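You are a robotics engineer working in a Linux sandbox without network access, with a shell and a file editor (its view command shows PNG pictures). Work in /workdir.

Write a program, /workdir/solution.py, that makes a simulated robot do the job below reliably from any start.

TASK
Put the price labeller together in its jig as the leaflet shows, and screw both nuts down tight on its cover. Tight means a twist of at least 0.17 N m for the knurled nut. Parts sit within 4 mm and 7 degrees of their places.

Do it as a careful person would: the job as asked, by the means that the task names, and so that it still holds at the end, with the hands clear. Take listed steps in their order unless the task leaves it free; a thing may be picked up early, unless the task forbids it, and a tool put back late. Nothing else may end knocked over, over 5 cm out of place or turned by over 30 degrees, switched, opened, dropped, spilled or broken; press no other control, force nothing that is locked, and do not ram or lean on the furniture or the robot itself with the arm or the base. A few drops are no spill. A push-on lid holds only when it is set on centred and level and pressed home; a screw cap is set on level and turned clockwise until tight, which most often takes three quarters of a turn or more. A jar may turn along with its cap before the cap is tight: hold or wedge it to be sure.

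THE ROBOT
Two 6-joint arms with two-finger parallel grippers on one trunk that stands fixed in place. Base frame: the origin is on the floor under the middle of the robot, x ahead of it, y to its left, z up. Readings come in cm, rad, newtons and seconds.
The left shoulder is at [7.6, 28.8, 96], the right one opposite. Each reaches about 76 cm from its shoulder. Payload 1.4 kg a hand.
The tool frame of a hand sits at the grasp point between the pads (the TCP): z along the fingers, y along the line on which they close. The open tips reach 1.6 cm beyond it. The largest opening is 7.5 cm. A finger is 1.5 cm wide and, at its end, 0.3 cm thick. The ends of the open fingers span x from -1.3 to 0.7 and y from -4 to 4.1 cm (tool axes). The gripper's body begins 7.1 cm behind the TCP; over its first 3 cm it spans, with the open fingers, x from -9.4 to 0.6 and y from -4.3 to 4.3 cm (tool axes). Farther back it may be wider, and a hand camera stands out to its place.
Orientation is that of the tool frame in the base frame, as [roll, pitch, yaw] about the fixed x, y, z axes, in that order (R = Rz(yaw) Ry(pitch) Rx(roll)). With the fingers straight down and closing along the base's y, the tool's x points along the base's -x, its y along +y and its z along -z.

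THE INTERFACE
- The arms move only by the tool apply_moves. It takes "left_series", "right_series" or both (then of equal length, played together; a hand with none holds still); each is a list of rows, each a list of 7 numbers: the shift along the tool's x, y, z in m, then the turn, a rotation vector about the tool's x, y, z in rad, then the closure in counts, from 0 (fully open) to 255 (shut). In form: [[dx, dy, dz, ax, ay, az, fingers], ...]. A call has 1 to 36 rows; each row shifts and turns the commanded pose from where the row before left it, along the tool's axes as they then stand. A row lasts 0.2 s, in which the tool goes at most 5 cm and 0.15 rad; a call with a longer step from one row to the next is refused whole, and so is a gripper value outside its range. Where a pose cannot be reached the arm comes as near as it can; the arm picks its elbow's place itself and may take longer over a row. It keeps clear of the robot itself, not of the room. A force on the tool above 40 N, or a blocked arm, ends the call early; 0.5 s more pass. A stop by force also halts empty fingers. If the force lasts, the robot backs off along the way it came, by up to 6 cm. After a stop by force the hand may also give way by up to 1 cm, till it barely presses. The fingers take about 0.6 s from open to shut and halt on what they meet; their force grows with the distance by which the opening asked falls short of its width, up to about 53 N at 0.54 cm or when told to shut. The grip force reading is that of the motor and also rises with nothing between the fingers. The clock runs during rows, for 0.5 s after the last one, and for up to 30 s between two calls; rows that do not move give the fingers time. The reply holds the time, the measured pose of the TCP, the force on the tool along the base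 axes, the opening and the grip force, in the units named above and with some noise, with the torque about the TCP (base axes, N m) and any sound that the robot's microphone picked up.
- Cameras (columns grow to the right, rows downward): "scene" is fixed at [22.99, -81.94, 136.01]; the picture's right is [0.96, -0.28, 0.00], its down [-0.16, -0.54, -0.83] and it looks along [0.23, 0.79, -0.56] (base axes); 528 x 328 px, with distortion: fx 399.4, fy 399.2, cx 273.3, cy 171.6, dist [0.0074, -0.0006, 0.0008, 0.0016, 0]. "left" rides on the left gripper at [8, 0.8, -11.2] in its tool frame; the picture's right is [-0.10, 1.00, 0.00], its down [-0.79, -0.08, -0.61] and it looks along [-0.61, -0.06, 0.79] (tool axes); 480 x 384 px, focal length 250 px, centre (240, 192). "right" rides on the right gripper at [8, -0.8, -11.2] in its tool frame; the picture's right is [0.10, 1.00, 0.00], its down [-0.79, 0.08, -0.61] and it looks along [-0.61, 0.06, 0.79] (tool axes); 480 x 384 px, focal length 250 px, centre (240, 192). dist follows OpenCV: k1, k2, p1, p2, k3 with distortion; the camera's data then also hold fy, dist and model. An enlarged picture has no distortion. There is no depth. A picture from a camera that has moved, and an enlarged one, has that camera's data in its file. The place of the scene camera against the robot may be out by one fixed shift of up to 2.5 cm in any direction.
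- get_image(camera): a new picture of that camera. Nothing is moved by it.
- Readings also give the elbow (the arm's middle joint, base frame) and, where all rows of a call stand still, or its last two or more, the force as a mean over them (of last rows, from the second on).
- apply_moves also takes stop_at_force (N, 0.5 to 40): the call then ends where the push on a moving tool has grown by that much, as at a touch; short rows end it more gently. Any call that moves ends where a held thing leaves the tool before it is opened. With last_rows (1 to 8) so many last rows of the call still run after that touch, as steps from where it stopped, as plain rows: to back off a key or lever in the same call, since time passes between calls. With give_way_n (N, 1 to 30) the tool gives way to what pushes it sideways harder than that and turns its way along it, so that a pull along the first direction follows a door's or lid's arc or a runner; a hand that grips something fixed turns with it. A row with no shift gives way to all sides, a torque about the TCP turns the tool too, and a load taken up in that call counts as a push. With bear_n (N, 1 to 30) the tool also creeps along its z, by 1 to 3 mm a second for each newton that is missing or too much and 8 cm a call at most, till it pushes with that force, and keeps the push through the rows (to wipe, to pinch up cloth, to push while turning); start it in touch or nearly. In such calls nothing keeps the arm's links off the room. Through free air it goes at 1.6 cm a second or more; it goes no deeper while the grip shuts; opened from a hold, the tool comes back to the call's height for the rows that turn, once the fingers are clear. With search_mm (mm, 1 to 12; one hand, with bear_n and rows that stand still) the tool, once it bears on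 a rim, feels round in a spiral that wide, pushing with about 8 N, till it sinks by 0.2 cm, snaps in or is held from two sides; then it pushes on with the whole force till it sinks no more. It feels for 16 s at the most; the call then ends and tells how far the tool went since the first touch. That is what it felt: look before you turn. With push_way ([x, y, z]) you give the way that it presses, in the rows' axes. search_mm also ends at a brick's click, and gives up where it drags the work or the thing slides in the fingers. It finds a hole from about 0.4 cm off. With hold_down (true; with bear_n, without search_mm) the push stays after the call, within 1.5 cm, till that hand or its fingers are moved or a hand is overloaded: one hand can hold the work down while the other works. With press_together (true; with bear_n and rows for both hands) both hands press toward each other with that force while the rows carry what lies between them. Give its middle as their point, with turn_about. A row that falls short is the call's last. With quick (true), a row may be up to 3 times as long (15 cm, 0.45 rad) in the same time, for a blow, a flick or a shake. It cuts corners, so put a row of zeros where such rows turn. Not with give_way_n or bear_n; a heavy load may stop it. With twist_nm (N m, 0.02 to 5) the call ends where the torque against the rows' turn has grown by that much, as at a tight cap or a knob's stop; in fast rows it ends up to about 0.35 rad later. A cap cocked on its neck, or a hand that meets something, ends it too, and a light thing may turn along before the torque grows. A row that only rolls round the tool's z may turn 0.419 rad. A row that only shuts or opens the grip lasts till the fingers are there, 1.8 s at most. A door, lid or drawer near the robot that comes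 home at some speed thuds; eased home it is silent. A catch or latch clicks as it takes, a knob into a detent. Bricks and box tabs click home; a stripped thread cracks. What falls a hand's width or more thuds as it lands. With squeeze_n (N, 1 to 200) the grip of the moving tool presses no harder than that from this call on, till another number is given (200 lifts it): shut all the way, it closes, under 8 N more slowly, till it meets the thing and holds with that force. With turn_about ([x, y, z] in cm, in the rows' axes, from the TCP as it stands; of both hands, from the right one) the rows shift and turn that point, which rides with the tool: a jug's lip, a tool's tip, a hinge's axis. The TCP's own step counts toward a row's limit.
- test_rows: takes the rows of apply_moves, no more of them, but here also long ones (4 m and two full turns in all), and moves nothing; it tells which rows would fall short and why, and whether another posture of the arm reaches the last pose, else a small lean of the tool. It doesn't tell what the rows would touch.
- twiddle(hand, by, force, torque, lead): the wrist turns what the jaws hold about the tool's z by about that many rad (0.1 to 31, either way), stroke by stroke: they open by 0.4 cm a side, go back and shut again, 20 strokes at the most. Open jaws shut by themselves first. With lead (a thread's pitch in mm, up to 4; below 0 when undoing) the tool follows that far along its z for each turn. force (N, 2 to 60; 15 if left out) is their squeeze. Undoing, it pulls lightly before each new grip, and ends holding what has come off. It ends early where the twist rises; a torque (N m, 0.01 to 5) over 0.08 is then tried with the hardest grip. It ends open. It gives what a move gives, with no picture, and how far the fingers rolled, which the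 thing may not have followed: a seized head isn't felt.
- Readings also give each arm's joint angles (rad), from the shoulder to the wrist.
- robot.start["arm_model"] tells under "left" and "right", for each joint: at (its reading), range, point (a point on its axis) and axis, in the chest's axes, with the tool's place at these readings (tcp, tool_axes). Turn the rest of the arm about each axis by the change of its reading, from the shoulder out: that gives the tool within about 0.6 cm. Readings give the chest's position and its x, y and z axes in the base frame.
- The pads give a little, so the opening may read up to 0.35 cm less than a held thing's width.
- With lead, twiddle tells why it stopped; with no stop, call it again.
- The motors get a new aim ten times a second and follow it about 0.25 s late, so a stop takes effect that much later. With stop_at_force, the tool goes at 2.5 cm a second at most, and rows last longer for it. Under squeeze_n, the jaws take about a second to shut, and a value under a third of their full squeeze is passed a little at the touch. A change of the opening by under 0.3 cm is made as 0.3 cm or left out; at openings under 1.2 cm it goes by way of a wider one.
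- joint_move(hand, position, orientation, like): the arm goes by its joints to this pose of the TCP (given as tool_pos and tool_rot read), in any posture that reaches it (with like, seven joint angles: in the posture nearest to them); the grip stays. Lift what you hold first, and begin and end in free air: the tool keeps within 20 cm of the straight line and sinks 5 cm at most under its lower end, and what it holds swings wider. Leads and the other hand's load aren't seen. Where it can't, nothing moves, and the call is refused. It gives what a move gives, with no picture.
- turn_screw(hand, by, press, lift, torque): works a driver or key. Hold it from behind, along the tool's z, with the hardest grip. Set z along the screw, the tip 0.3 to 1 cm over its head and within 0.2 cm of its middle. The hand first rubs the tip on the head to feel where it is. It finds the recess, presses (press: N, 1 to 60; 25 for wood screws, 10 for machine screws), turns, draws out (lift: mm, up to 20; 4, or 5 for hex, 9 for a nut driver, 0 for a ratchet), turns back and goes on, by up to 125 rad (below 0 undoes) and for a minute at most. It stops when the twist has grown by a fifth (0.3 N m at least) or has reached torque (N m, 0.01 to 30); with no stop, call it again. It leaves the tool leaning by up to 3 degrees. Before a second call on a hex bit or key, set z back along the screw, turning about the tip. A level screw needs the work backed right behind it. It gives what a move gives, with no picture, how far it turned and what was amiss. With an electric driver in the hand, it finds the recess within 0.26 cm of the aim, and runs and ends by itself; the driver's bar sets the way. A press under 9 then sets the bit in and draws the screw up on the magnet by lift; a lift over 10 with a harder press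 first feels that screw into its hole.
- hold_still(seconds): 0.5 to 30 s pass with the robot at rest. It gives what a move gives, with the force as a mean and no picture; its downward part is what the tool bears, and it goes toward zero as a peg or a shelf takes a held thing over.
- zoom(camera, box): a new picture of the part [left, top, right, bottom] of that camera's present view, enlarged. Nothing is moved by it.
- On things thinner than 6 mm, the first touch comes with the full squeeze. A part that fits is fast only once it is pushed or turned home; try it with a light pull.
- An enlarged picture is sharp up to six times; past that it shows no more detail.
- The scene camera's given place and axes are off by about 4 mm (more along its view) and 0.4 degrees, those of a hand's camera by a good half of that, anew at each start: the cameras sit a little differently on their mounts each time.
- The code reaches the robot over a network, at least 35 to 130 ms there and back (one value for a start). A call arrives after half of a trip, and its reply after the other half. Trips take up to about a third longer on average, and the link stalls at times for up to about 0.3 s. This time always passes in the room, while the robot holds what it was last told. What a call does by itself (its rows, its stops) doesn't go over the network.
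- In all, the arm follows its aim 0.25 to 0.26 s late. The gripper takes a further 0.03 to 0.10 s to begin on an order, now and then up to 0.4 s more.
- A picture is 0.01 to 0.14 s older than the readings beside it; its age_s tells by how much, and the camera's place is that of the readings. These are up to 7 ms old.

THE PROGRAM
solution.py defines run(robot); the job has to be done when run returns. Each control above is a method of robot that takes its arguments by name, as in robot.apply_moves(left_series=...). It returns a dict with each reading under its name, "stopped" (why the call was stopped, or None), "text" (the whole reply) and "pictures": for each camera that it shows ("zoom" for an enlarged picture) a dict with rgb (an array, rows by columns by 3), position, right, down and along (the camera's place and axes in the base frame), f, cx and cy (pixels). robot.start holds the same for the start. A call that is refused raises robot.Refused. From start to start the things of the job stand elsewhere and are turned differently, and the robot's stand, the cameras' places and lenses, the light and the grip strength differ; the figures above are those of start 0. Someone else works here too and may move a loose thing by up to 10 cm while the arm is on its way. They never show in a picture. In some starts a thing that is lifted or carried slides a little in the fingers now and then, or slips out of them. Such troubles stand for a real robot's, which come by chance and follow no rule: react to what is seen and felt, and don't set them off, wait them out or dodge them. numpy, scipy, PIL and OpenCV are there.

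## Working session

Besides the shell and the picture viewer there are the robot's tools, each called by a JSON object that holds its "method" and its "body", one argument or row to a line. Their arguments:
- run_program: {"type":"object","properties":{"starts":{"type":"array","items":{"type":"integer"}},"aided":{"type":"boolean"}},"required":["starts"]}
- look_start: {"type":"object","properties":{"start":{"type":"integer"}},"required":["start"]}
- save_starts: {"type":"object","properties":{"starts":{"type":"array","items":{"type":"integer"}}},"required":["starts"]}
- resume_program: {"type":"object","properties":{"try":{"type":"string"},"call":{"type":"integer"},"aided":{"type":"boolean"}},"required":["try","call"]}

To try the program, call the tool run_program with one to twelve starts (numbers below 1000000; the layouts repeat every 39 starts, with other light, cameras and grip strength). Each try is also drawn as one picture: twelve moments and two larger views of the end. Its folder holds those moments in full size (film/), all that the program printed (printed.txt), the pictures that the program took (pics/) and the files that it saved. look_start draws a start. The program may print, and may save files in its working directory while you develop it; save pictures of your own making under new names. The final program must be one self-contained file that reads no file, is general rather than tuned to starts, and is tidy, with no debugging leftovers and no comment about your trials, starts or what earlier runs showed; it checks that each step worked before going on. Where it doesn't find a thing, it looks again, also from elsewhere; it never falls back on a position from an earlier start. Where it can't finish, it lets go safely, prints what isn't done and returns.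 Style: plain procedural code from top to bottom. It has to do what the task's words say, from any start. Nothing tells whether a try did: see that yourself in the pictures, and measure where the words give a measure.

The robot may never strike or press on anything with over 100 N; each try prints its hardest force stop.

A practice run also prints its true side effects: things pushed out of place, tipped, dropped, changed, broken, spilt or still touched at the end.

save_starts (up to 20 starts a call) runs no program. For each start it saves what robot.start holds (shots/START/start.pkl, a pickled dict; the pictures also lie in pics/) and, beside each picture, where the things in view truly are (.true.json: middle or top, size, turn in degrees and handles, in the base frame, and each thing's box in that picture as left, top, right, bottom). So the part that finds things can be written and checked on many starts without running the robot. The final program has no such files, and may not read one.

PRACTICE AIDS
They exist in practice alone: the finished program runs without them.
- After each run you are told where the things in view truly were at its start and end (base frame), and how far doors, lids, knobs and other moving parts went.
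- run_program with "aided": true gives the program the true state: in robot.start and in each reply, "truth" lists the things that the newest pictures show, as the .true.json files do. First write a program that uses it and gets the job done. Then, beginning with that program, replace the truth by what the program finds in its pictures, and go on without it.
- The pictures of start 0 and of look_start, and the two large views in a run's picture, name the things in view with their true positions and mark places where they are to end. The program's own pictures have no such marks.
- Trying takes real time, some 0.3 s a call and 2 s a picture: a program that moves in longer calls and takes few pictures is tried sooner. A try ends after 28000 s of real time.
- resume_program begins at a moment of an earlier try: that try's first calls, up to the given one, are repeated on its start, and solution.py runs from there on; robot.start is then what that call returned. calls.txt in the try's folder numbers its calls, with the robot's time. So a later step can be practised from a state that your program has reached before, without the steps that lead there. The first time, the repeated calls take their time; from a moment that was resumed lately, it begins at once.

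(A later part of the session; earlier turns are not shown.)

View /workdir/runs/048_start34/film.png

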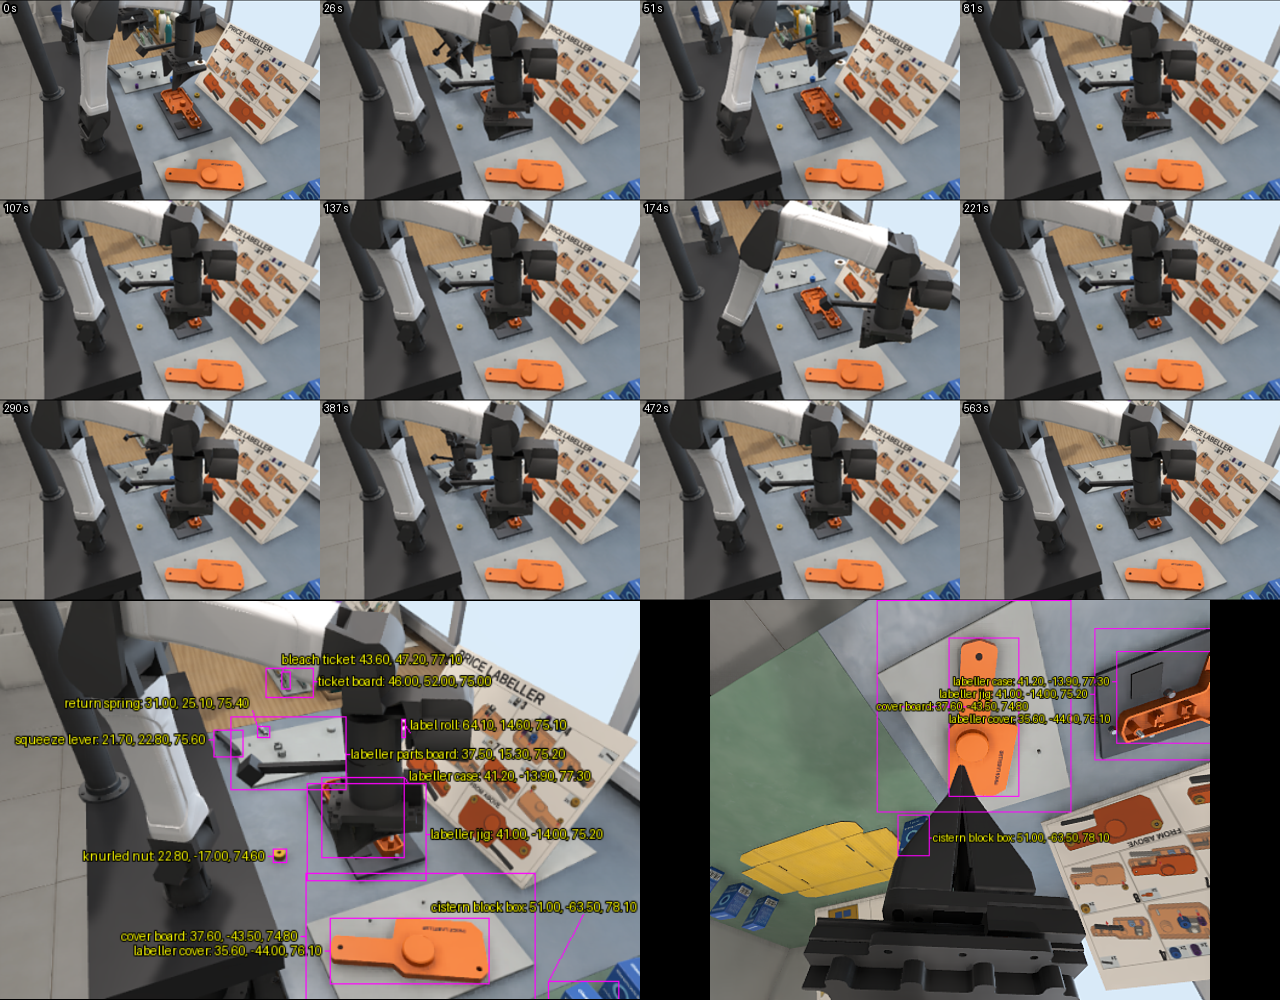

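View /workdir/runs/048_start36/film.png

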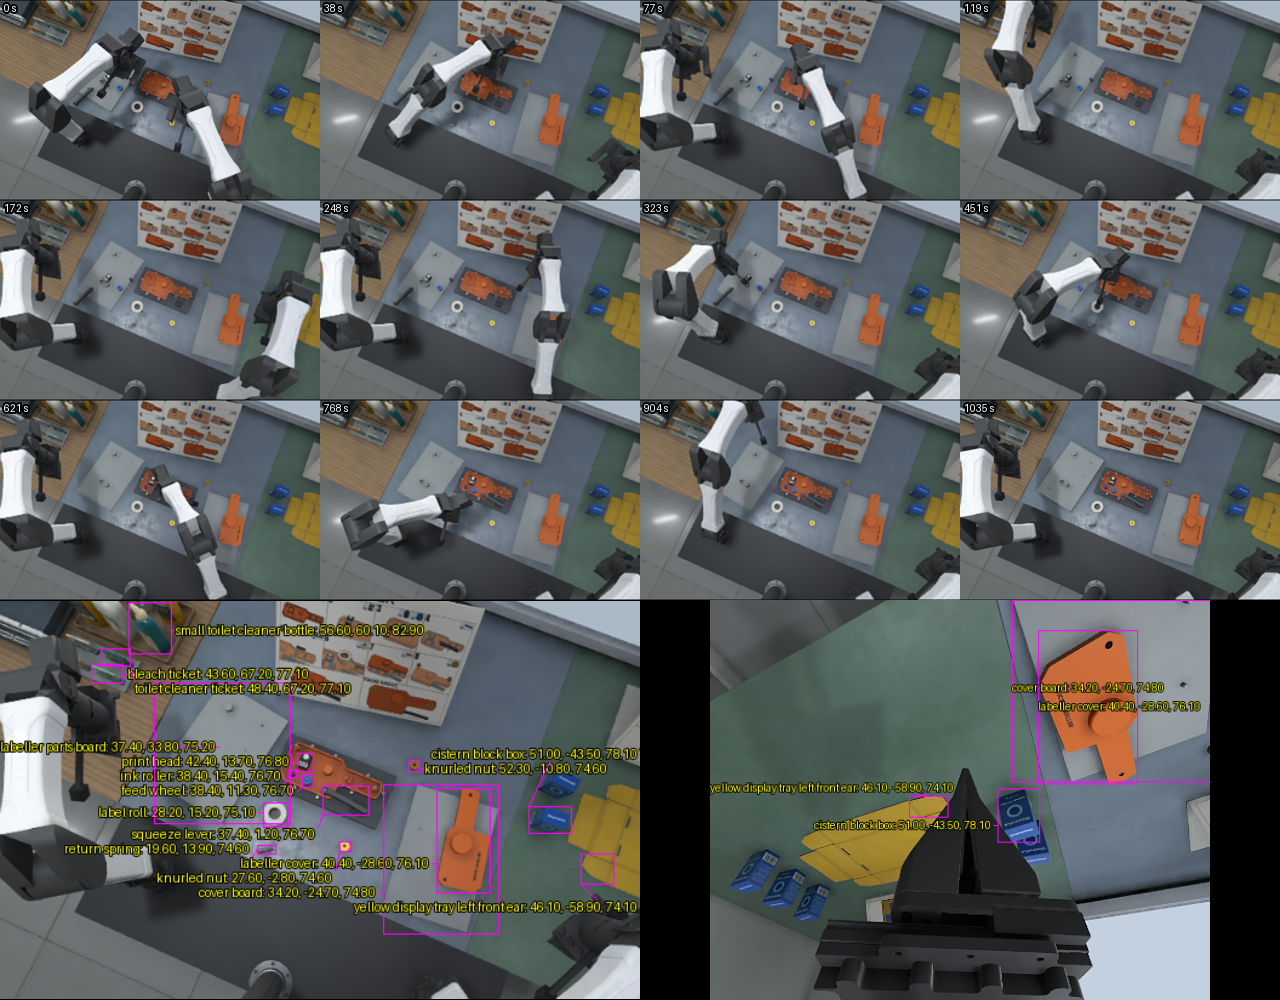

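```bash
cd /workdir && cat src/c_room.py src/g_plan.py
```

```text
# ---------------------------------------------------------------- keeping clear of things

def new_thing(kind, shape, pose, berth=0.0):
    """Something in the room; the hands keep the berth from it on top of their usual clearance."""
    return put({"kind": kind, "shape": shape, "berth": berth}, pose)


def put(thing, pose):
    points = carry(pose, thing["shape"]["points"])
    thing.update(pose=pose, points=points, solids=placed(thing["shape"]["solids"], pose),
                 low=points.min(0) - thing["berth"] - 1, high=points.max(0) + thing["berth"] + 1)
    return thing


def others(things, *left_out):
    return [thing for thing in things if not any(thing is one for one in left_out)]


def room(things, shape, pose):
    """How far the shape at this pose stays from the table and the things, up to 1 cm."""
    points = carry(pose, shape["points"])
    low, high = points.min(0), points.max(0)
    gap = min(1.0, low[2] - TABLE)
    for thing in things:
        if gap > 0 and np.all(thing["low"] < high) and np.all(thing["high"] > low):
            near = points[np.all((points > thing["low"]) & (points < thing["high"]), 1)]
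            theirs = carry(inverse(pose), thing["points"][thing["points"][:, 2] > low[2] - 1])
            gap = min(gap, min(clearance(near, thing["solids"]), clearance(theirs, shape["solids"])) - thing["berth"])
    return gap


def support(things, point):
    """The height of the table or board at this point."""
    for thing in things:
        if thing["kind"] == "board" and np.all(np.abs(carry(inverse(thing["pose"]), point)[:2]) < (14.8, 9.8)):
            return TABLE + 0.8
    return TABLE

# ---------------------------------------------------------------- choosing how to take a part and where to bring it

# The block that the fingers take (its pose in the part and its half sizes), heights for the fingertips over its
# underside with their costs, the squeeze in N, and how high over its seat the part first meets what guides it.
HANDLING = {kind: dict(zip(("block", "half", "tips", "squeeze", "entry"), values)) for kind, values in {
    "print head": (flat(0, 0, 0.8), (1.77, 1.175, 0.77), {0.8: 0, 0.4: 0.1, 1.05: 0.8}, 20, 0.64),
    "ink roller": (flat(0, 0, 1.0), (0.75, 0.75, 1.0), {0.6: 0, 0.9: 0.1, 1.2: 0.25, 1.45: 1.2}, 12, 2.16),
    "feed wheel": (flat(0, 0, 1.0), (1.28, 1.28, 1.0), {0.6: 0, 0.9: 0.1, 1.2: 0.25, 1.45: 1.2}, 20, 2.16),
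    "lever": (flat(-0.33, -4.98, 0.98, -0.094), (0.55, 6.0, 0.97), {0.5: 0, 0.95: 0.1, 1.3: 1.0}, 30, 2.16),
    "spring": (flat(0, 0, 0.6), (0.6, 2.0, 0.6), {0.2: 0, 0.35: 1.2}, 15, 0.78),
    "label roll": (flat(0, 0, 1.09), (2.8, 2.8, 1.09), {0.7: 0, 1.1: 0.1, 1.5: 0.25}, 15, 1.98),
    "cover": (flat(*BOSS, 1.94), (2.5, 2.5, 0.645), {0.22: 0}, 45, 2.2),
    "nut": (flat(0, 0, 0.6), (1.18, 1.18, 0.6), {0.28: 0, 0.5: 1.2, 0.7: 1.8}, 20, 0.25)}.items()}
ALONG_LEVER = np.array([(-0.1, -4.2, 0), (0, 0, 0), (-0.05, 3.4, 0)])
PITCHES = np.radians(np.r_[-28:43:7, 46:62:3])
CARRY_HEIGHT = TABLE + 9.3


def tip_pose(pitch, tip):
    """The tool's pose with its fingers astride the origin and ending so high over it."""
    rotation = hand_turn(0, pitch)
    near, far = rotation @ (0.7, 0, 1.6), rotation @ (-0.45, 0, 1.6)
    return frame((-near[0] - np.clip(0.57 - 0.65 * pitch, 0, 0.9), 0, tip - min(near[2], far[2])), rotation)


def grasps(kind, pose):
    """Ways to hold the part from above as it lies: the tool's pose in the part's frame, the width held, a cost."""
    block, half = HANDLING[kind]["block"], HANDLING[kind]["half"]
    axes, found = np.eye(3), []
    for k, up in [(k, sign * axes[k]) for k in range(3) for sign in (1, -1)]:
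        if (pose @ block)[2, :3] @ up < 0.6 or half[k] > 3:
            continue
        standing = up[2] > 0
        spots = ALONG_LEVER if kind == "lever" and k == 0 else np.zeros((1, 3))
        closing = [sign * axes[j] for j in range(3) for sign in (1, -1) if j != k and half[j] < 3]
        if k == 2 and (kind in ROUND or kind == "cover"):
            closing = [axes[1]]
        for across, spot in itertools.product(closing, spots):
            hold = block @ frame(spot - half[k] * up, np.c_[np.cross(across, up), across, up])
            tips = HANDLING[kind]["tips"] if standing else {half[k] - 0.45: 0, half[k] - 0.28: 0.1}
            if not standing and (kind not in ROUND or k == 2 or across[2]):
                tips[2 * half[k] - 0.7] = 1.5
            for tip, cost in tips.items():
                found += [{"pose": hold @ tip_pose(pitch, tip), "width": 2 * abs(across @ half), "middle": hold[:3, 3],
                           "cost": cost} for pitch in PITCHES]
    return found


@functools.lru_cache(maxsize=None)
def symmetries(kind):
    """Moves of a part in its own frame that leave it as it was."""
    if kind in ROUND:
        return [flat(0, 0, 0, yaw) for yaw in np.radians(np.arange(0, 360, 10))]
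    if kind == "spring":
        return [spun(kind, (0, roll, 0)) @ flat(0, 0, 0, yaw)
                for roll in (0, 0.2, -0.2, 0.4, -0.4) for yaw in (0, np.pi)]
    return [np.eye(4)]


def on_boss(grasp):
    """The cover's round boss can be held from any side."""
    boss = HANDLING["cover"]["block"]
    return [dict(grasp, pose=boss @ flat(0, 0, 0, yaw) @ inverse(boss) @ grasp["pose"])
            for yaw in np.radians(np.arange(0, 360, 10))]


def lifted(pose):
    return shifted(pose, max(2.5, CARRY_HEIGHT - pose[2, 3]) * UP)


def strain(arm, pose):
    """How awkward a pose is for the arm, with the way up from it; infinite where it is out of reach."""
    if pose[2, 2] > -0.25 or not reachable(arm, pose, 0.06) or not reachable(arm, lifted(pose), 0.03):
        return np.inf
    angles = angles_for(arm, pose)
    mishaps = sum(np.linalg.norm(pose[:3, 3] - other[:3, 3]) < 2 and np.linalg.norm(pose[:3, :3] - other[:3, :3]) < 0.5
                  for other in arm["mishaps"])
    return (0.7 * abs(np.arcsin(pose[2, 0]) + 0.12) + abs(pose[2, 1]) + 0.1 * abs(angles[5]) + 0.2 * abs(angles[4])
            + 1.2 * max(0.0, 1.05 - angles[2]) + 2 * max(0.0, 0.2 - slack(arm, angles)) + 0.6 * mishaps)


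def way_in(pose):
    """The steepest direction in which a part slides between the fingers."""
    return unit(UP - pose[2, 1] * pose[:3, 1])


def crowding(things, pose, opening):
    """How tight it is for the hand at and over this pose; infinite where it would touch something."""
    hand = hand_shape(round(opening, 1))
    gap = room(things, hand, pose)
    for height in (1.2, 3.5, 7.0):
        if gap > 0.09:
            gap = min(gap, room(things, hand, shifted(pose, height * way_in(pose))))
    return 2.5 * max(0.0, 0.45 - gap) if gap > 0.09 else np.inf


def best_hold(arm, things, poses, grasp, margins, limit=np.inf):
    """Of the part's poses, the one at which this grasp costs least: (cost, pose, opening of the fingers)."""
    best = (limit, None, None)
    costs = [strain(arm, pose @ grasp["pose"]) for pose in poses]
    for k in np.argsort(costs):
        for rank, margin in enumerate(margins):
            if costs[k] + 0.5 * rank < best[0]:
                cost = costs[k] + 0.5 * rank + crowding(things, poses[k] @ grasp["pose"], grasp["width"] + margin)
                if cost < best[0]:
                    best = (cost, poses[k], grasp["width"] + margin)
    return best if best[1] is not None else (np.inf, None, None)


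def alike_poses(kind, pose):
    return [pose @ symmetry for symmetry in symmetries(kind)] if abs(pose[2, 2]) > 0.6 else [pose]


def holds_at(scene, part, pose, picking):
    """Every way for either arm to hold the part at this pose, the cheapest first."""
    kind = part["kind"]
    things = scene["things"] if picking else others(scene["things"], part)
    choices = grasps(kind, pose)
    if kind == "cover":
        choices = [turned for grasp in choices for turned in on_boss(grasp)]
    found, margins = [], (1.2, 0.7) if picking else (0.6,)
    for arm in scene["arms"]:
        for grasp in choices:
            cost, at, opening = best_hold(arm, things, alike_poses(kind, pose), grasp, margins)
            if at is not None:
                if kind == "spring" and not picking:
                    cost += 4 * max(0.0, -np.arcsin(grasp["pose"][2, 0]) - 0.3)
                found.append({"arm": arm, "grasp": grasp, "pose": at,
                              "opening": opening, "cost": cost + grasp["cost"]})
    return sorted(found, key=lambda hold: hold["cost"])


def holds_askew(scene, part, angle):
    """Holds for a part that lies across the hand's only reach: in closing, the fingers turn it by this angle."""
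    pose, rest, found = part["pose"], others(scene["things"], part), []
    for arm, grasp, sign in itertools.product(scene["arms"], grasps(part["kind"], pose), (1, -1)):
        halfway, turned = (nudged(pose, np.r_[0, 0, 0, share * sign * angle * UP], carry(pose, grasp["middle"]))
                           for share in (0.5, 1))
        margins = [margin for margin in (2.0, 3.0, 4.0, 5.5) if grasp["width"] + margin <= 7.5]
        cost, at, opening = best_hold(arm, scene["things"], [turned], grasp, margins)
        if at is not None and all(room(rest, part["shape"], shifted(way, 0.3 * UP)) > 0.2 for way in (halfway, turned)):
            found.append({"arm": arm, "grasp": grasp, "pose": at, "opening": opening, "cost": cost + grasp["cost"]})
    return sorted(found, key=lambda hold: hold["cost"])


def set_down_turns(kind, pose):
    """Orientations in which to put a part down so that it comes to lie better: (cost, as held, as it settles)."""
    if lean(pose) < 0.9:
        return [(0.0, np.eye(3), np.eye(3))]
    axes = [unit(np.cross(pose[:3, 2], UP))]
    if lean(pose) > 2.2:
        axes = [sign * pose[:3, k] for k in ((1,) if size_of(kind) > 5 else (0, 1)) for sign in (1, -1)]
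    turns = [(2.5, pose[:3, :3], pose[:3, :3])]
    for axis in axes:
        whole = lean(pose) if lean(pose) < 2.2 else lean(pose) - np.pi / 2
        turns += [(2 * short, turn(axis * (whole - short)) @ pose[:3, :3], turn(axis * whole) @ pose[:3, :3])
                  for short in (0.0, 0.15, 0.28, 0.4)]
    return turns


def laid(things, kind, spot, rotation, gap):
    """The pose in which a part turned this way hangs so far over the spot."""
    pose = frame(rotation=rotation)
    lowest = carry(pose, SHAPES[kind]["points"])[:, 2].min()
    return shifted(pose, np.r_[spot[:2] - middle_of(kind, pose)[:2], support(things, spot) + gap - lowest])


def free_spots(scene, part, arms, count):
    """Places with room for the part that suit these arms, some way apart."""
    things, size = others(scene["things"], part), min(size_of(part["kind"]), 4.0)
    spots = [carry(scene["jig"], (x, y, 0)) for x in np.arange(-20, 14, 2.0) for y in np.arange(-38, 39, 2.0)]
    spots.sort(key=lambda spot: sum(abs(np.linalg.norm((spot - arm["base"])[:2]) - 38) for arm in arms)
               + 0.1 * np.linalg.norm(spot - part["pose"][:3, 3]))
    pad, chosen = box_shape(-size - 1, size + 1, -size - 1, size + 1, 0, 0.6), []
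    for spot in spots:
        level = {support(things, corner) for corner in around(spot, size + 1)}
        if (len(level) == 1 and spot[0] > 25 and all(np.linalg.norm(spot - other) > 5 for other in chosen)
                and room(things, pad, flat(*spot[:2], level.pop() + 0.3)) > 0.2):
            chosen.append(spot)
            if len(chosen) == count:
                break
    return chosen


def varied(holds, count):
    """The cheapest holds, with no two of them nearly the same."""
    chosen = []
    for hold in holds:
        gaps = (difference(hold["grasp"]["pose"], other["grasp"]["pose"]) for other in chosen)
        if len(chosen) < count and all(np.linalg.norm(gap[3:]) > 0.2 or np.linalg.norm(gap[:3]) > 3 for gap in gaps):
            chosen.append(hold)
    return chosen


def plan_halfway(scene, part, picks, places):
    """The best way to put the part down where it can be taken better."""
    kind, things = part["kind"], others(scene["things"], part)
    best = {"cost": np.inf}
    lying = lean(part["pose"]) > 0.9
    for first in scene["arms"]:
        takes = varied([hold for hold in picks if hold["arm"] is first], 32 if lying else 6)
        for second in scene["arms"]:
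            gives = varied([hold for hold in places if hold["arm"] is second], 5)
            for spot in free_spots(scene, part, (first, second), 5) if takes and (gives or not places) else []:
                for yaw in np.radians([0] if kind in ROUND and not lying else np.arange(0, 360, 20)):
                    for extra, held, settled in set_down_turns(kind, part["pose"]):
                        down = laid(things, kind, spot, turn(yaw * UP) @ held, 0.1)
                        rest = laid(things, kind, spot, turn(yaw * UP) @ settled, 0)
                        best = cheaper_halfway(best, part, things, (down, rest, extra), takes, gives)
    return best


def cheaper_halfway(best, part, things, stop, takes, gives):
    """The plan by way of this stop if it beats the best one so far, else that one."""
    kind, (down, rest, extra) = part["kind"], stop
    least = gives[0]["cost"] if gives else 0.0
    if takes[0]["cost"] + extra + least >= best["cost"] or room(things, part["shape"], shifted(rest, 0.7 * UP)) < 0.6:
        return best
    downs = alike_poses(kind, down) if lean(part["pose"]) < 0.9 else [shifted(down, k * UP) for k in (0, 0.5, 1)]
    first = (best["cost"] - extra - least, None, None)
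    for hold in [hold for hold in takes if abs((down @ hold["grasp"]["pose"])[2, 1]) < 0.45]:
        cost, at, _ = best_hold(hold["arm"], things, downs, hold["grasp"], (0.8,), first[0] - hold["cost"])
        first = (cost + hold["cost"], hold, at) if at is not None else first
    if first[1] is None:
        return best
    second = 4.0
    for give in gives if lean(rest) < 0.9 else []:
        second = min(second, give["cost"] + best_hold(give["arm"], things, alike_poses(kind, upright(kind, rest)),
                                                      give["grasp"], (1.2,), second - give["cost"])[0])
    cost = first[0] + extra + second
    return dict(first[1], cost=cost, goal=first[2], seats=False) if cost < best["cost"] else best


def plan_handover(scene, part, picks, places):
    """The best way for one hand to hold the part out half turned, and for the other to put it down upright."""
    kind, best = part["kind"], {"cost": np.inf}
    poses = [flat(x, 0, TABLE + 13, yaw) @ frame(-middle_of(kind, np.eye(4))) @ spun(kind, (0, roll, 0))
             for x in (32, 38) for yaw in np.radians(np.arange(0, 360, 15)) for roll in (-0.95, -0.65, 0.65, 0.95)]
    for giver, taker in (scene["arms"], scene["arms"][::-1]):
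        takes = [(grasp, np.array([strain(taker, pose @ grasp["pose"]) for pose in poses]))
                 for grasp in grasps(kind, np.eye(4)) if not grasp["cost"]]
        for give in varied([hold for hold in picks if hold["arm"] is giver], 24):
            costs = give["cost"] + np.array([strain(giver, pose @ give["grasp"]["pose"]) for pose in poses])
            for grasp, more in takes:
                cost, pose, opening = np.min(costs + more), poses[np.argmin(costs + more)], grasp["width"] + 2.4
                if cost < best["cost"]:
                    hand = new_thing("hand", hand_shape(3.5), pose @ give["grasp"]["pose"], 0.3)
                    cost += crowding([hand], pose @ grasp["pose"], opening)
                if cost < best["cost"]:
                    second = {"arm": taker, "grasp": grasp, "opening": opening, "cost": 0.0}
                    best = dict(give, cost=cost, goal=pose, seats=False, then=second)
    if best["cost"] < np.inf:
        best["then"] = plan_halfway(scene, dict(part, pose=flat(*best["goal"][:3, 3])), [best["then"]], places)
    return best if best["cost"] < np.inf and best["then"]["cost"] < np.inf else None


def plan(scene, part):
    """The best way to bring the part to its seat, or nearer to that. None if it cannot be taken."""
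    picks = holds_at(scene, part, part["pose"], True)
    places = holds_at(scene, part, scene["jig"] @ part["seat"], False)
    for angle in (0.25, 0.5, 0.7, 0.9):
        picks = picks or holds_askew(scene, part, angle)
    if not picks:
        closer = others(scene["things"], scene["leaflet"]) + [dict(scene["leaflet"], berth=0.0)]
        picks = holds_at(dict(scene, things=closer), part, part["pose"], True)
    if part["kind"] == "lever" and 0.9 < lean(part["pose"]) < 2.2:
        handover = plan_handover(scene, part, picks, places)
        if handover is not None:
            return handover
    best = {"cost": np.inf}
    for source in picks:
        for place in places:
            same = source["arm"] is place["arm"] and np.allclose(source["grasp"]["pose"], place["grasp"]["pose"])
            if same and source["cost"] + place["cost"] < best["cost"]:
                best = dict(source, cost=source["cost"] + place["cost"], goal=place["pose"], seats=True)
    if best["cost"] > 3.0 + 0.8 * part["stops"]:
        halfway = plan_halfway(scene, part, picks, places)
        best = halfway if halfway["cost"] + 0.3 + part["stops"] < best["cost"] else best
    return best if best["cost"] < np.inf else None
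```

```bash
cd /workdir && sed -n 1,330p src/f_find.py
```

```text
# ---------------------------------------------------------------- recognising the parts

def ramp(value, low, high):
    return np.clip((value - low) / (high - low), 0, 1)


def coils(view, point):
    """How much each pixel looks like the close turns of the spring, if these are as far away as the point."""
    per_cm = view["f"] / np.linalg.norm(point - view["pose"][:3, 3])
    light = np.log(view["smooth"].mean(2) + 25)
    brush = cv2.getStructuringElement(cv2.MORPH_ELLIPSE, (2 * int(0.19 * per_cm) + 3,) * 2)
    stripes = cv2.morphologyEx(light, cv2.MORPH_CLOSE, brush) - cv2.morphologyEx(light, cv2.MORPH_OPEN, brush)
    stripes = cv2.morphologyEx(cv2.morphologyEx(stripes, cv2.MORPH_OPEN, brush), cv2.MORPH_CLOSE, brush)
    return cv2.GaussianBlur(ramp(stripes, 0.08, 0.3), (0, 0), 0.03 * per_cm)


def colours(view, point):
    """How much each pixel looks like each colour, against the picture's own greys."""
    if "colours" not in view:
        red, green, blue = np.moveaxis(np.log(view["smooth"] + 4), 2, 0)
        warm, cool, light = red - green, blue - green, np.log(view["smooth"].mean(2) + 4)
        free = view["free"] >= min(0.99, view["free"].max())
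        greys = (np.abs(warm) < 0.35) & (np.abs(cool) < 0.35) & free
        light = light - np.log(np.median(view["smooth"].max(2)[free]) + 4)
        if greys.sum() > 500:
            warm, cool = warm - np.median(warm[greys]), cool - np.median(cool[greys])
        neutral = ramp(np.maximum(np.abs(warm), np.abs(cool)), 0.35, 0.22)
        coil = coils(view, point)
        view["colours"] = {
            "blue": ramp(cool - warm, 0.35, 0.6) * ramp(warm, -0.05, -0.2),
            "purple": ramp(cool, 0.25, 0.45) * ramp(warm, 0.05, 0.2),
            "yellow": ramp(cool, -0.4, -0.6) * ramp(warm, 0.55, 0.42),
            "orange": ramp(warm, 0.3, 0.45) * ramp(cool, -0.2, -0.4),
            "brown": ramp(warm - cool, 0.1, 0.3), "pale": neutral * ramp(light, -0.15, 0.1),
            "dark": neutral * ramp(light, -0.3, -0.6), "grey": neutral * ramp(light, 0.05, -0.25),
            "coil": coil * neutral, "plain": 1 - coil}
    return view["colours"]


def plan_layers(view, middle, half, per_cm):
    """Edges (by direction) and colours as seen from above, at a few heights over the table."""
    layers = []
    for height in TABLE + 0.4 + 0.8 * np.arange(4):
        steps = (np.arange(2 * int(half * per_cm) + 1) - int(half * per_cm)) / per_cm
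        x, y = np.meshgrid(middle[0] + steps, middle[1] + steps, indexing="ij")
        pixels = project(view, np.dstack([x, y, 0 * x + height]))
        soft = cv2.GaussianBlur(view["smooth"], (0, 0), 0.3 * view["f"] / per_cm / (view["pose"][2, 3] - TABLE))
        seen = (in_picture(view, pixels, 3) & (sample(view["free"], pixels) > 0.99)).astype(np.float32)
        rgb = sample(soft, pixels)
        down, across = np.gradient(rgb, axis=(0, 1))
        change = np.array([np.linalg.norm(np.cos(angle) * down + np.sin(angle) * across, axis=2)
                           for angle in np.arange(8) * np.pi / 8], np.float32)
        change = np.maximum(change - 0.7 * np.roll(change, 4, axis=0), 0)
        edges = ndimage.grey_dilation(change / (change + 0.035 * rgb.max(2) + 1.5), size=(1, 2, 2)) * 0.6 \
            + 0.4 * change / (change + 0.035 * rgb.max(2) + 1.5)
        maps = dict(enumerate(edges))
        maps.update({name: sample(image, pixels) for name, image in colours(view, middle).items()})
        layers.append({"height": height, "maps": {key: (image - 0.2) * seen + 0.2 for key, image in maps.items()}})
    return layers


def gathered(layers, eye, middle, points, keys, per_cm, reach):
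    """The mean of the named maps at the points, for every shift of up to so many pixels."""
    total, size = 0.0, len(layers[0]["maps"][0])
    for point, key in zip(points, keys):
        layer = layers[int(np.clip(round((point[2] - layers[0]["height"]) / 0.8), 0, len(layers) - 1))]
        on_layer = point + (point - eye) * (layer["height"] - point[2]) / (point[2] - eye[2])
        row, column = np.clip(np.rint((on_layer - middle)[:2] * per_cm).astype(int) + size // 2 - reach,
                              0, size - 2 * reach - 1)
        total = total + layer["maps"][key][row:row + 2 * reach + 1, column:column + 2 * reach + 1]
    return total / len(points)


def paints(shape, pose, eye):
    """The shape's colours with their points: that of its body, then marks that it may hide or turn from the light."""
    own_eye, found = carry(inverse(pose), eye), {}
    for name, points in shape["paint"].items():
        if found and "rod" not in shape:
            shaded = name == "pale" and pose[2, 2] < 0.5
            points = points[~(hidden(points, own_eye, shape["solids"]) | shaded)]
        found[name] = carry(pose, points)
    return found


def match(layers, view, shape, poses, middle, half, per_cm):
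    """For each pose, the level shift that fits the picture best: (score, shifted pose), the best first."""
    eye, reach, found = view["pose"][:3, 3], int(half * per_cm), []
    for pose in poses:
        score = np.ones((2 * reach + 1,) * 2, np.float32)
        for name, points in paints(shape, pose, eye).items():
            keys = [name] * len(points)
            score *= gathered(layers, eye, middle, points, keys, per_cm, reach) ** 0.7 if keys else 0.8
        if score.max() < 0.4:
            continue
        if "rod" not in shape:
            own_eye = carry(inverse(pose), eye)
            points, tangents = outline(shape, own_eye)
            some = np.flatnonzero(~hidden(points, own_eye, shape["solids"]))
            some = some[np.linspace(0, len(some) - 1, min(len(some), 60)).astype(int)]
            points = carry(pose, points[some])
            normals = np.cross(points - eye, tangents[some] @ pose[:3, :3].T)
            keys = np.rint(np.arctan2(normals[:, 1], normals[:, 0]) * 8 / np.pi).astype(int) % 8
            score *= gathered(layers, eye, middle, points, keys, per_cm, reach) / 0.7
        row, column = np.unravel_index(score.argmax(), score.shape)
        found.append((score.max(), shifted(pose, np.array([row - reach, column - reach, 0]) / per_cm)))
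    return sorted(found, key=lambda entry: -entry[0])


def middle_of(kind, pose):
    points = SHAPES[kind]["points"]
    return carry(pose, (points.min(0) + points.max(0)) / 2)


def size_of(kind):
    return np.linalg.norm(np.ptp(SHAPES[kind]["points"], axis=0)[:2]) / 2


def resting_poses(kind, middle):
    """The ways in which the part may lie on this point."""
    ways = {"print head": [((angle, 0, 0), 24) for angle in (0, 1.57, -1.57, 2.29, -2.29)]
            + [((0, angle, 0), 18) for angle in (1.57, -1.57, -2.85)],
            "lever": [((0, angle, 0), 72) for angle in (0, np.pi, 1.57, -1.57)],
            "cover": [((0, 0, 0), 120), ((0, 0.45, 0), 60), ((0, -0.45, 0), 60)],
            "spring": [((0, 0, 0), 24), ((0.3, 0, 0), 24)],
            "nut": [((0, 0, 0), 1), ((0.7, 0, 0), 8), ((1.57, 0, 0), 12)]}
    poses = []
    for way, count in ways.get(kind, [((0, 0, 0), 1), ((1.57, 0, 0), 12)]):
        for yaw in np.arange(count) * 2 * np.pi / count:
            pose = flat(0, 0, 0, yaw) @ frame(rotation=turn(way))
            lowest = carry(pose, SHAPES[kind]["points"])[:, 2].min()
            poses.append(shifted(pose, np.r_[(middle - middle_of(kind, pose))[:2], middle[2] - lowest]))
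    return poses


def guesses(view, kinds, middle, half, per_cm=5):
    """Rough poses of parts of these kinds within so far of the point: (score, kind, pose)."""
    layers = plan_layers(view, middle, half + max(map(size_of, kinds)) + 2, per_cm)
    return [(score, kind, pose) for kind in kinds
            for score, pose in match(layers, view, SHAPES[kind], resting_poses(kind, middle), middle, half, per_cm)]


def fit_part(kind, pose, views, spread, reach, blockers=(), axes=np.eye(3), pivot=None):
    """The part's pose in the views, and how well its edges bear it out."""
    shape, middle = SHAPES[kind], middle_of(kind, pose)
    if "rod" in shape:
        views = [dict(view, smooth=np.dstack([colours(view, middle)["coil"] * 150] * 3)) for view in views]
    pivot = middle if pivot is None else pivot
    pose, score, count = fit_shape(shape, pose, views, spread, reach, pivot, blockers, axes)
    return pose, score * (count > 12)


def coloured(kind, pose, views, blockers):
    """How well the colours in the views bear out the part at this pose."""
    shares = {name: [] for name in SHAPES[kind]["paint"]}
    for view in views:
        eye = view["pose"][:3, 3]
        for name, points in paints(SHAPES[kind], pose, eye).items():
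            covered = hidden(points, eye, view["blockers"] + blockers, 0.1)
            points = points[in_picture(view, project(view, points)) & ~covered]
            if len(points):
                shares[name] += list(sample(colours(view, middle_of(kind, pose))[name], project(view, points)[None])[0])
    return np.prod([min(1.0, 2 * np.mean(seen)) if seen else 0.95 for seen in shares.values()])


def wire_edges(eye):
    """The contour of the spring's wire that the eye sees, with weights: the end turns count more, and one more turn
    at either end counts against."""
    radius, wire, eye = 0.52, 0.08, eye - 0.6 * UP
    angle = np.linspace(-15 * np.pi, 15 * np.pi, 255)
    climb = COIL_PITCH / (2 * np.pi)
    middles = np.c_[radius * np.cos(angle), climb * angle, -radius * np.sin(angle)]
    tangents = unit(np.c_[-radius * np.sin(angle), climb + 0 * angle, -radius * np.cos(angle)])
    sides = np.cross(tangents, unit(eye - middles))
    points = np.vstack([middles + wire * unit(sides), middles - wire * unit(sides)])
    weights = np.tile(np.array([1, 2.5, 0, -2.5])[np.searchsorted((11, 13, 13.2), np.abs(angle) / np.pi)], 2)
    steps = np.arange(-2.4, 2.4, 0.04)
    x, y, z = np.moveaxis(points[:, None] + unit(eye - points)[:, None] * steps[:, None], 2, 0)
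    off, out = wrapped(y - climb * np.arctan2(-z, x), COIL_PITCH), np.hypot(x, z) - radius
    within = np.abs(y - off) < 6.5 * COIL_PITCH
    covered = np.where(weights < 0, (within & (out < wire + 0.05)).any(1),
                       (within & (np.hypot(out, off) < 0.85 * wire) & (steps > 0.1)).any(1))
    keep = ~covered & np.tile(np.linalg.norm(sides, axis=1) > 0.5, 2)
    return points[keep] + 0.6 * UP, np.tile(tangents, (2, 1))[keep], weights[keep]


def edge_maps(view, per_cm):
    """How strong the picture's edges are, across each of twelve directions."""
    soft = cv2.GaussianBlur(view["smooth"], (0, 0), max(0.3, 0.018 * per_cm))
    down, across = np.gradient(soft, axis=(0, 1))
    change = np.array([np.linalg.norm(np.cos(angle) * across + np.sin(angle) * down, axis=2)
                       for angle in np.arange(12) * np.pi / 12], np.float32) * max(2, 0.06 * per_cm)
    return np.maximum(change - 0.5 * np.roll(change, 6, axis=0), 0) / (change + 0.24 * soft.max(2) + 8)


def wire_terms(view, pose, pivot, blockers):
    """Pixels, directions and weights of the wire's contour, and how steps of the pose move the pixels."""
    eye = view["pose"][:3, 3]
    points, tangents, weights = wire_edges(carry(inverse(pose), eye))
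    weights = weights * ~hidden(carry(pose, points), eye, view["blockers"] + list(blockers), 0.05)
    pixels, normals, _ = edge_terms(view, pose, points, tangents, pivot)
    moves = np.dstack([project(view, carry(nudged(pose, 0.01 * step, pivot), points)) - pixels for step in np.eye(6)])
    return (pixels, np.rint(np.arctan2(normals[:, 1], normals[:, 0]) * 12 / np.pi).astype(int) % 12,
            weights / max(60, weights[weights > 0].sum()), moves / 0.01)


def wire_scores(maps, terms, steps):
    pixels, directions, weights, moves = terms
    at = (pixels[..., None] + moves @ steps.T).astype(int)
    return weights @ maps[directions[:, None], at[:, 1].clip(0, maps.shape[1] - 1), at[:, 0].clip(0, maps.shape[2] - 1)]


def fit_coils(pose, view, spread, blockers, axes, pivot):
    """Lay the spring's wire on the picture by a random search, for each way in which it may be rolled."""
    maps = edge_maps(view, view["f"] / np.linalg.norm(pivot - view["pose"][:3, 3]))
    random, scale, starts, found = np.random.default_rng(0), (np.kron(np.eye(2), axes) * spread).T, [], []
    for roll in np.arange(16) * np.pi / 8:
        turned = pose @ spun("spring", (0, roll, 0))
        steps = random.standard_normal((6000, 6)) * random.choice((0.6, 1, 1.5, 2.5), (6000, 1))
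        scores = wire_scores(maps, wire_terms(view, turned, pivot, blockers), steps @ scale)
        starts += [(scores[k], turned, steps[k]) for k in np.argsort(-scores)[:3]]
    for _, turned, first in sorted(starts, key=lambda start: -start[0])[:24]:
        start = nudged(turned, first @ scale, pivot)
        terms = wire_terms(view, start, pivot, blockers)
        mean, variance = np.zeros(6), np.diag(np.minimum(1, np.repeat([0.06, 0.03], 3) / spread) ** 2)
        for _ in range(6):
            steps = random.multivariate_normal(mean, variance, 250)
            scores = wire_scores(maps, terms, steps @ scale) - 0.008 * np.log1p((steps + first) ** 2).sum(1)
            best = steps[np.argsort(-scores)[:20]]
            mean, variance = best.mean(0), 1.3 * np.cov(best.T) + 0.03 * variance
        found.append((np.sort(scores)[-10:].mean(), nudged(start, mean @ scale, pivot)))
    score, best = max(found, key=lambda entry: entry[0])
    slant = np.cross(pose[:3, 1], best[:3, 1])
    middle = middle_of("spring", pose)
    return nudged(pose, np.r_[middle_of("spring", best) - middle, slant], middle), min(1.0, 1.7 * score)


def sight_weights(view, point, along=0.1):
    """A view tells far better where a point is across its line of sight than along it."""
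    sight = unit(point - view["pose"][:3, 3])
    return np.eye(3) - (1 - along) * np.outer(sight, sight)


def refine_spring(pose, views, blockers):
    """Fit the wire in each view, and meet the lines of sight to both ends. Gives score and pose."""
    middle = middle_of("spring", pose)
    fits = [fit_coils(pose, view, np.array([0.1, 0.15, 0.15, 0.08, 0.001, 0.04]), blockers,
                      upright("spring", pose)[:3, :3], middle) for view in views]
    weights = [sight_weights(view, middle, 0.05) for view in views]
    pulls = [sum(weight @ carry(fit[0], (0, y, 0.6)) for weight, fit in zip(weights, fits)) for y in (-2, 2)]
    ends = [np.linalg.solve(sum(weights), pull) for pull in pulls]
    step = np.r_[(ends[0] + ends[1]) / 2 - middle, np.cross(pose[:3, 1], unit(ends[1] - ends[0]))]
    return np.mean([fit[1] for fit in fits]), upright("spring", nudged(pose, step, middle))


def unlike(kind, pose, other):
    """Distance and angle between two poses of a part, but for what its symmetry hides."""
    distance = np.linalg.norm(middle_of(kind, pose) - middle_of(kind, other))
    if kind in ROUND or kind == "spring":
        axis = 1 if kind == "spring" else 2
        return distance, np.arccos(min(1.0, abs(pose[:3, axis] @ other[:3, axis])))
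    return distance, np.linalg.norm(difference(pose, other)[3:])


def spun(kind, vector):
    """A turn of a part about its middle, in its own frame."""
    return nudged(np.eye(4), np.r_[0, 0, 0, vector], middle_of(kind, np.eye(4)))


def upright(kind, pose):
    """Of the poses that a part's symmetry makes alike, the most upright one. A nut's two faces only look alike."""
    if kind == "spring":
        return pose @ spun(kind, (0, np.arctan2(pose[2, 0], pose[2, 2]), 0))
    if kind in ROUND:
        pose = pose @ spun(kind, (np.pi * (pose[2, 2] < 0 and kind != "nut"), 0, 0))
        return pose @ spun(kind, (0, 0, np.arctan2(pose[2, 1], pose[2, 0])))
    return pose


def likeliest_head(fits, views, tilt, blockers):
    """The print head's block fits its outline four ways. The right one also explains the edges of knob and label,
    and has no knob below what it lies on."""
    def evidence(fit):
        score, pose = fit
        edges = sum(len(visible_edges(SHAPES["print head"], pose, view, [])[0]) for view in views)
        buried = pose[2, 2] < -0.8 and pose[2, 0] < 0.1
        return (score - 0.45 - 0.15 * buried) * edges

    for _ in range(2):
        block = max(fits, key=lambda fit: fit[0])[1]
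        alike = [block @ nudged(np.eye(4), np.r_[0, 0, 0, np.pi * axis], 0.8 * UP) for axis in np.eye(3)]
        fits = fits + [refine("print head", pose, views, tilt, blockers) for pose in alike]
    return max(fits, key=evidence)


def identify(kind, rough, views, blockers):
    """The best pose of the part near a rough one in views from two sides. Gives score and pose."""
    foot = np.r_[middle_of(kind, rough)[:2], carry(rough, SHAPES[kind]["points"])[:, 2].min()]
    found = [entry for view in views for entry in guesses(view, [kind], foot, 2.5, 8 if size_of(kind) < 5 else 4)]
    starts = [rough]
    for _, _, pose in sorted(found, key=lambda entry: -entry[0]):
        if len(starts) < 6 and all(np.any(np.array(unlike(kind, pose, other)) > (0.5, 0.28)) for other in starts):
            starts.append(pose)
    tilt = min(0.15, 0.7 / size_of(kind))
    fits = [refine(kind, pose, views, tilt, blockers) for pose in starts]
    best = likeliest_head(fits, views, tilt, blockers) if kind == "print head" else max(fits, key=lambda fit: fit[0])
    for rolls, enough in (((0, 1), 1.0), ((0.22, 0.78, 1.22, 1.78), 0.8)) if kind == "lever" else ():
        if 0.35 < best[0] < enough:
            alike = [best[1] @ spun(kind, np.pi * ends * UP) @ spun(kind, np.pi * roll * unit(np.array([0.1, 1, 0])))
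                     for ends in (0, 1) for roll in rolls]
            best = max(best, *(refine(kind, pose, views, tilt, blockers) for pose in alike), key=lambda entry: entry[0])
    # A nut's faces look alike: it counts as lying as it did, or the right way up if it has fallen over since.
    if kind == "nut" and best[1][:3, 2] @ (rough[:3, 2] if abs(best[1][:3, 2] @ rough[:3, 2]) > 0.5 else UP) < 0:
        best = best[0], upright(kind, best[1] @ spun(kind, (np.pi, 0, 0)))
    return best


def refine(kind, pose, views, tilt, blockers):
    """Fit a rough pose to views whose places disagree a little, and meet the lines of sight. Gives score and pose."""
    pose, score = fit_part(kind, pose, views, [0.3, 0.3, 0.4, tilt, tilt, tilt], 0.7, blockers)
    for reach in (0.45, 0.2):
        middle, weights, pulls, agreed = middle_of(kind, pose), np.zeros((3, 3)), np.zeros(3), []
        for view in views:
            weight = sight_weights(view, middle)
            single = fit_part(kind, pose, [view], [0.08, 0.2, 0.2, tilt / 8, tilt / 8, tilt / 8], reach, blockers,
                              np.linalg.eigh(weight)[1])[0]
            shift = middle_of(kind, single) - middle
            weights, pulls = weights + weight, pulls + weight @ shift
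            agreed.append(dict(view, pose=shifted(view["pose"], -shift)))
        pose = fit_part(kind, pose, agreed, [0.05, 0.05, 0.05, tilt, tilt, tilt], reach, blockers)[0]
```

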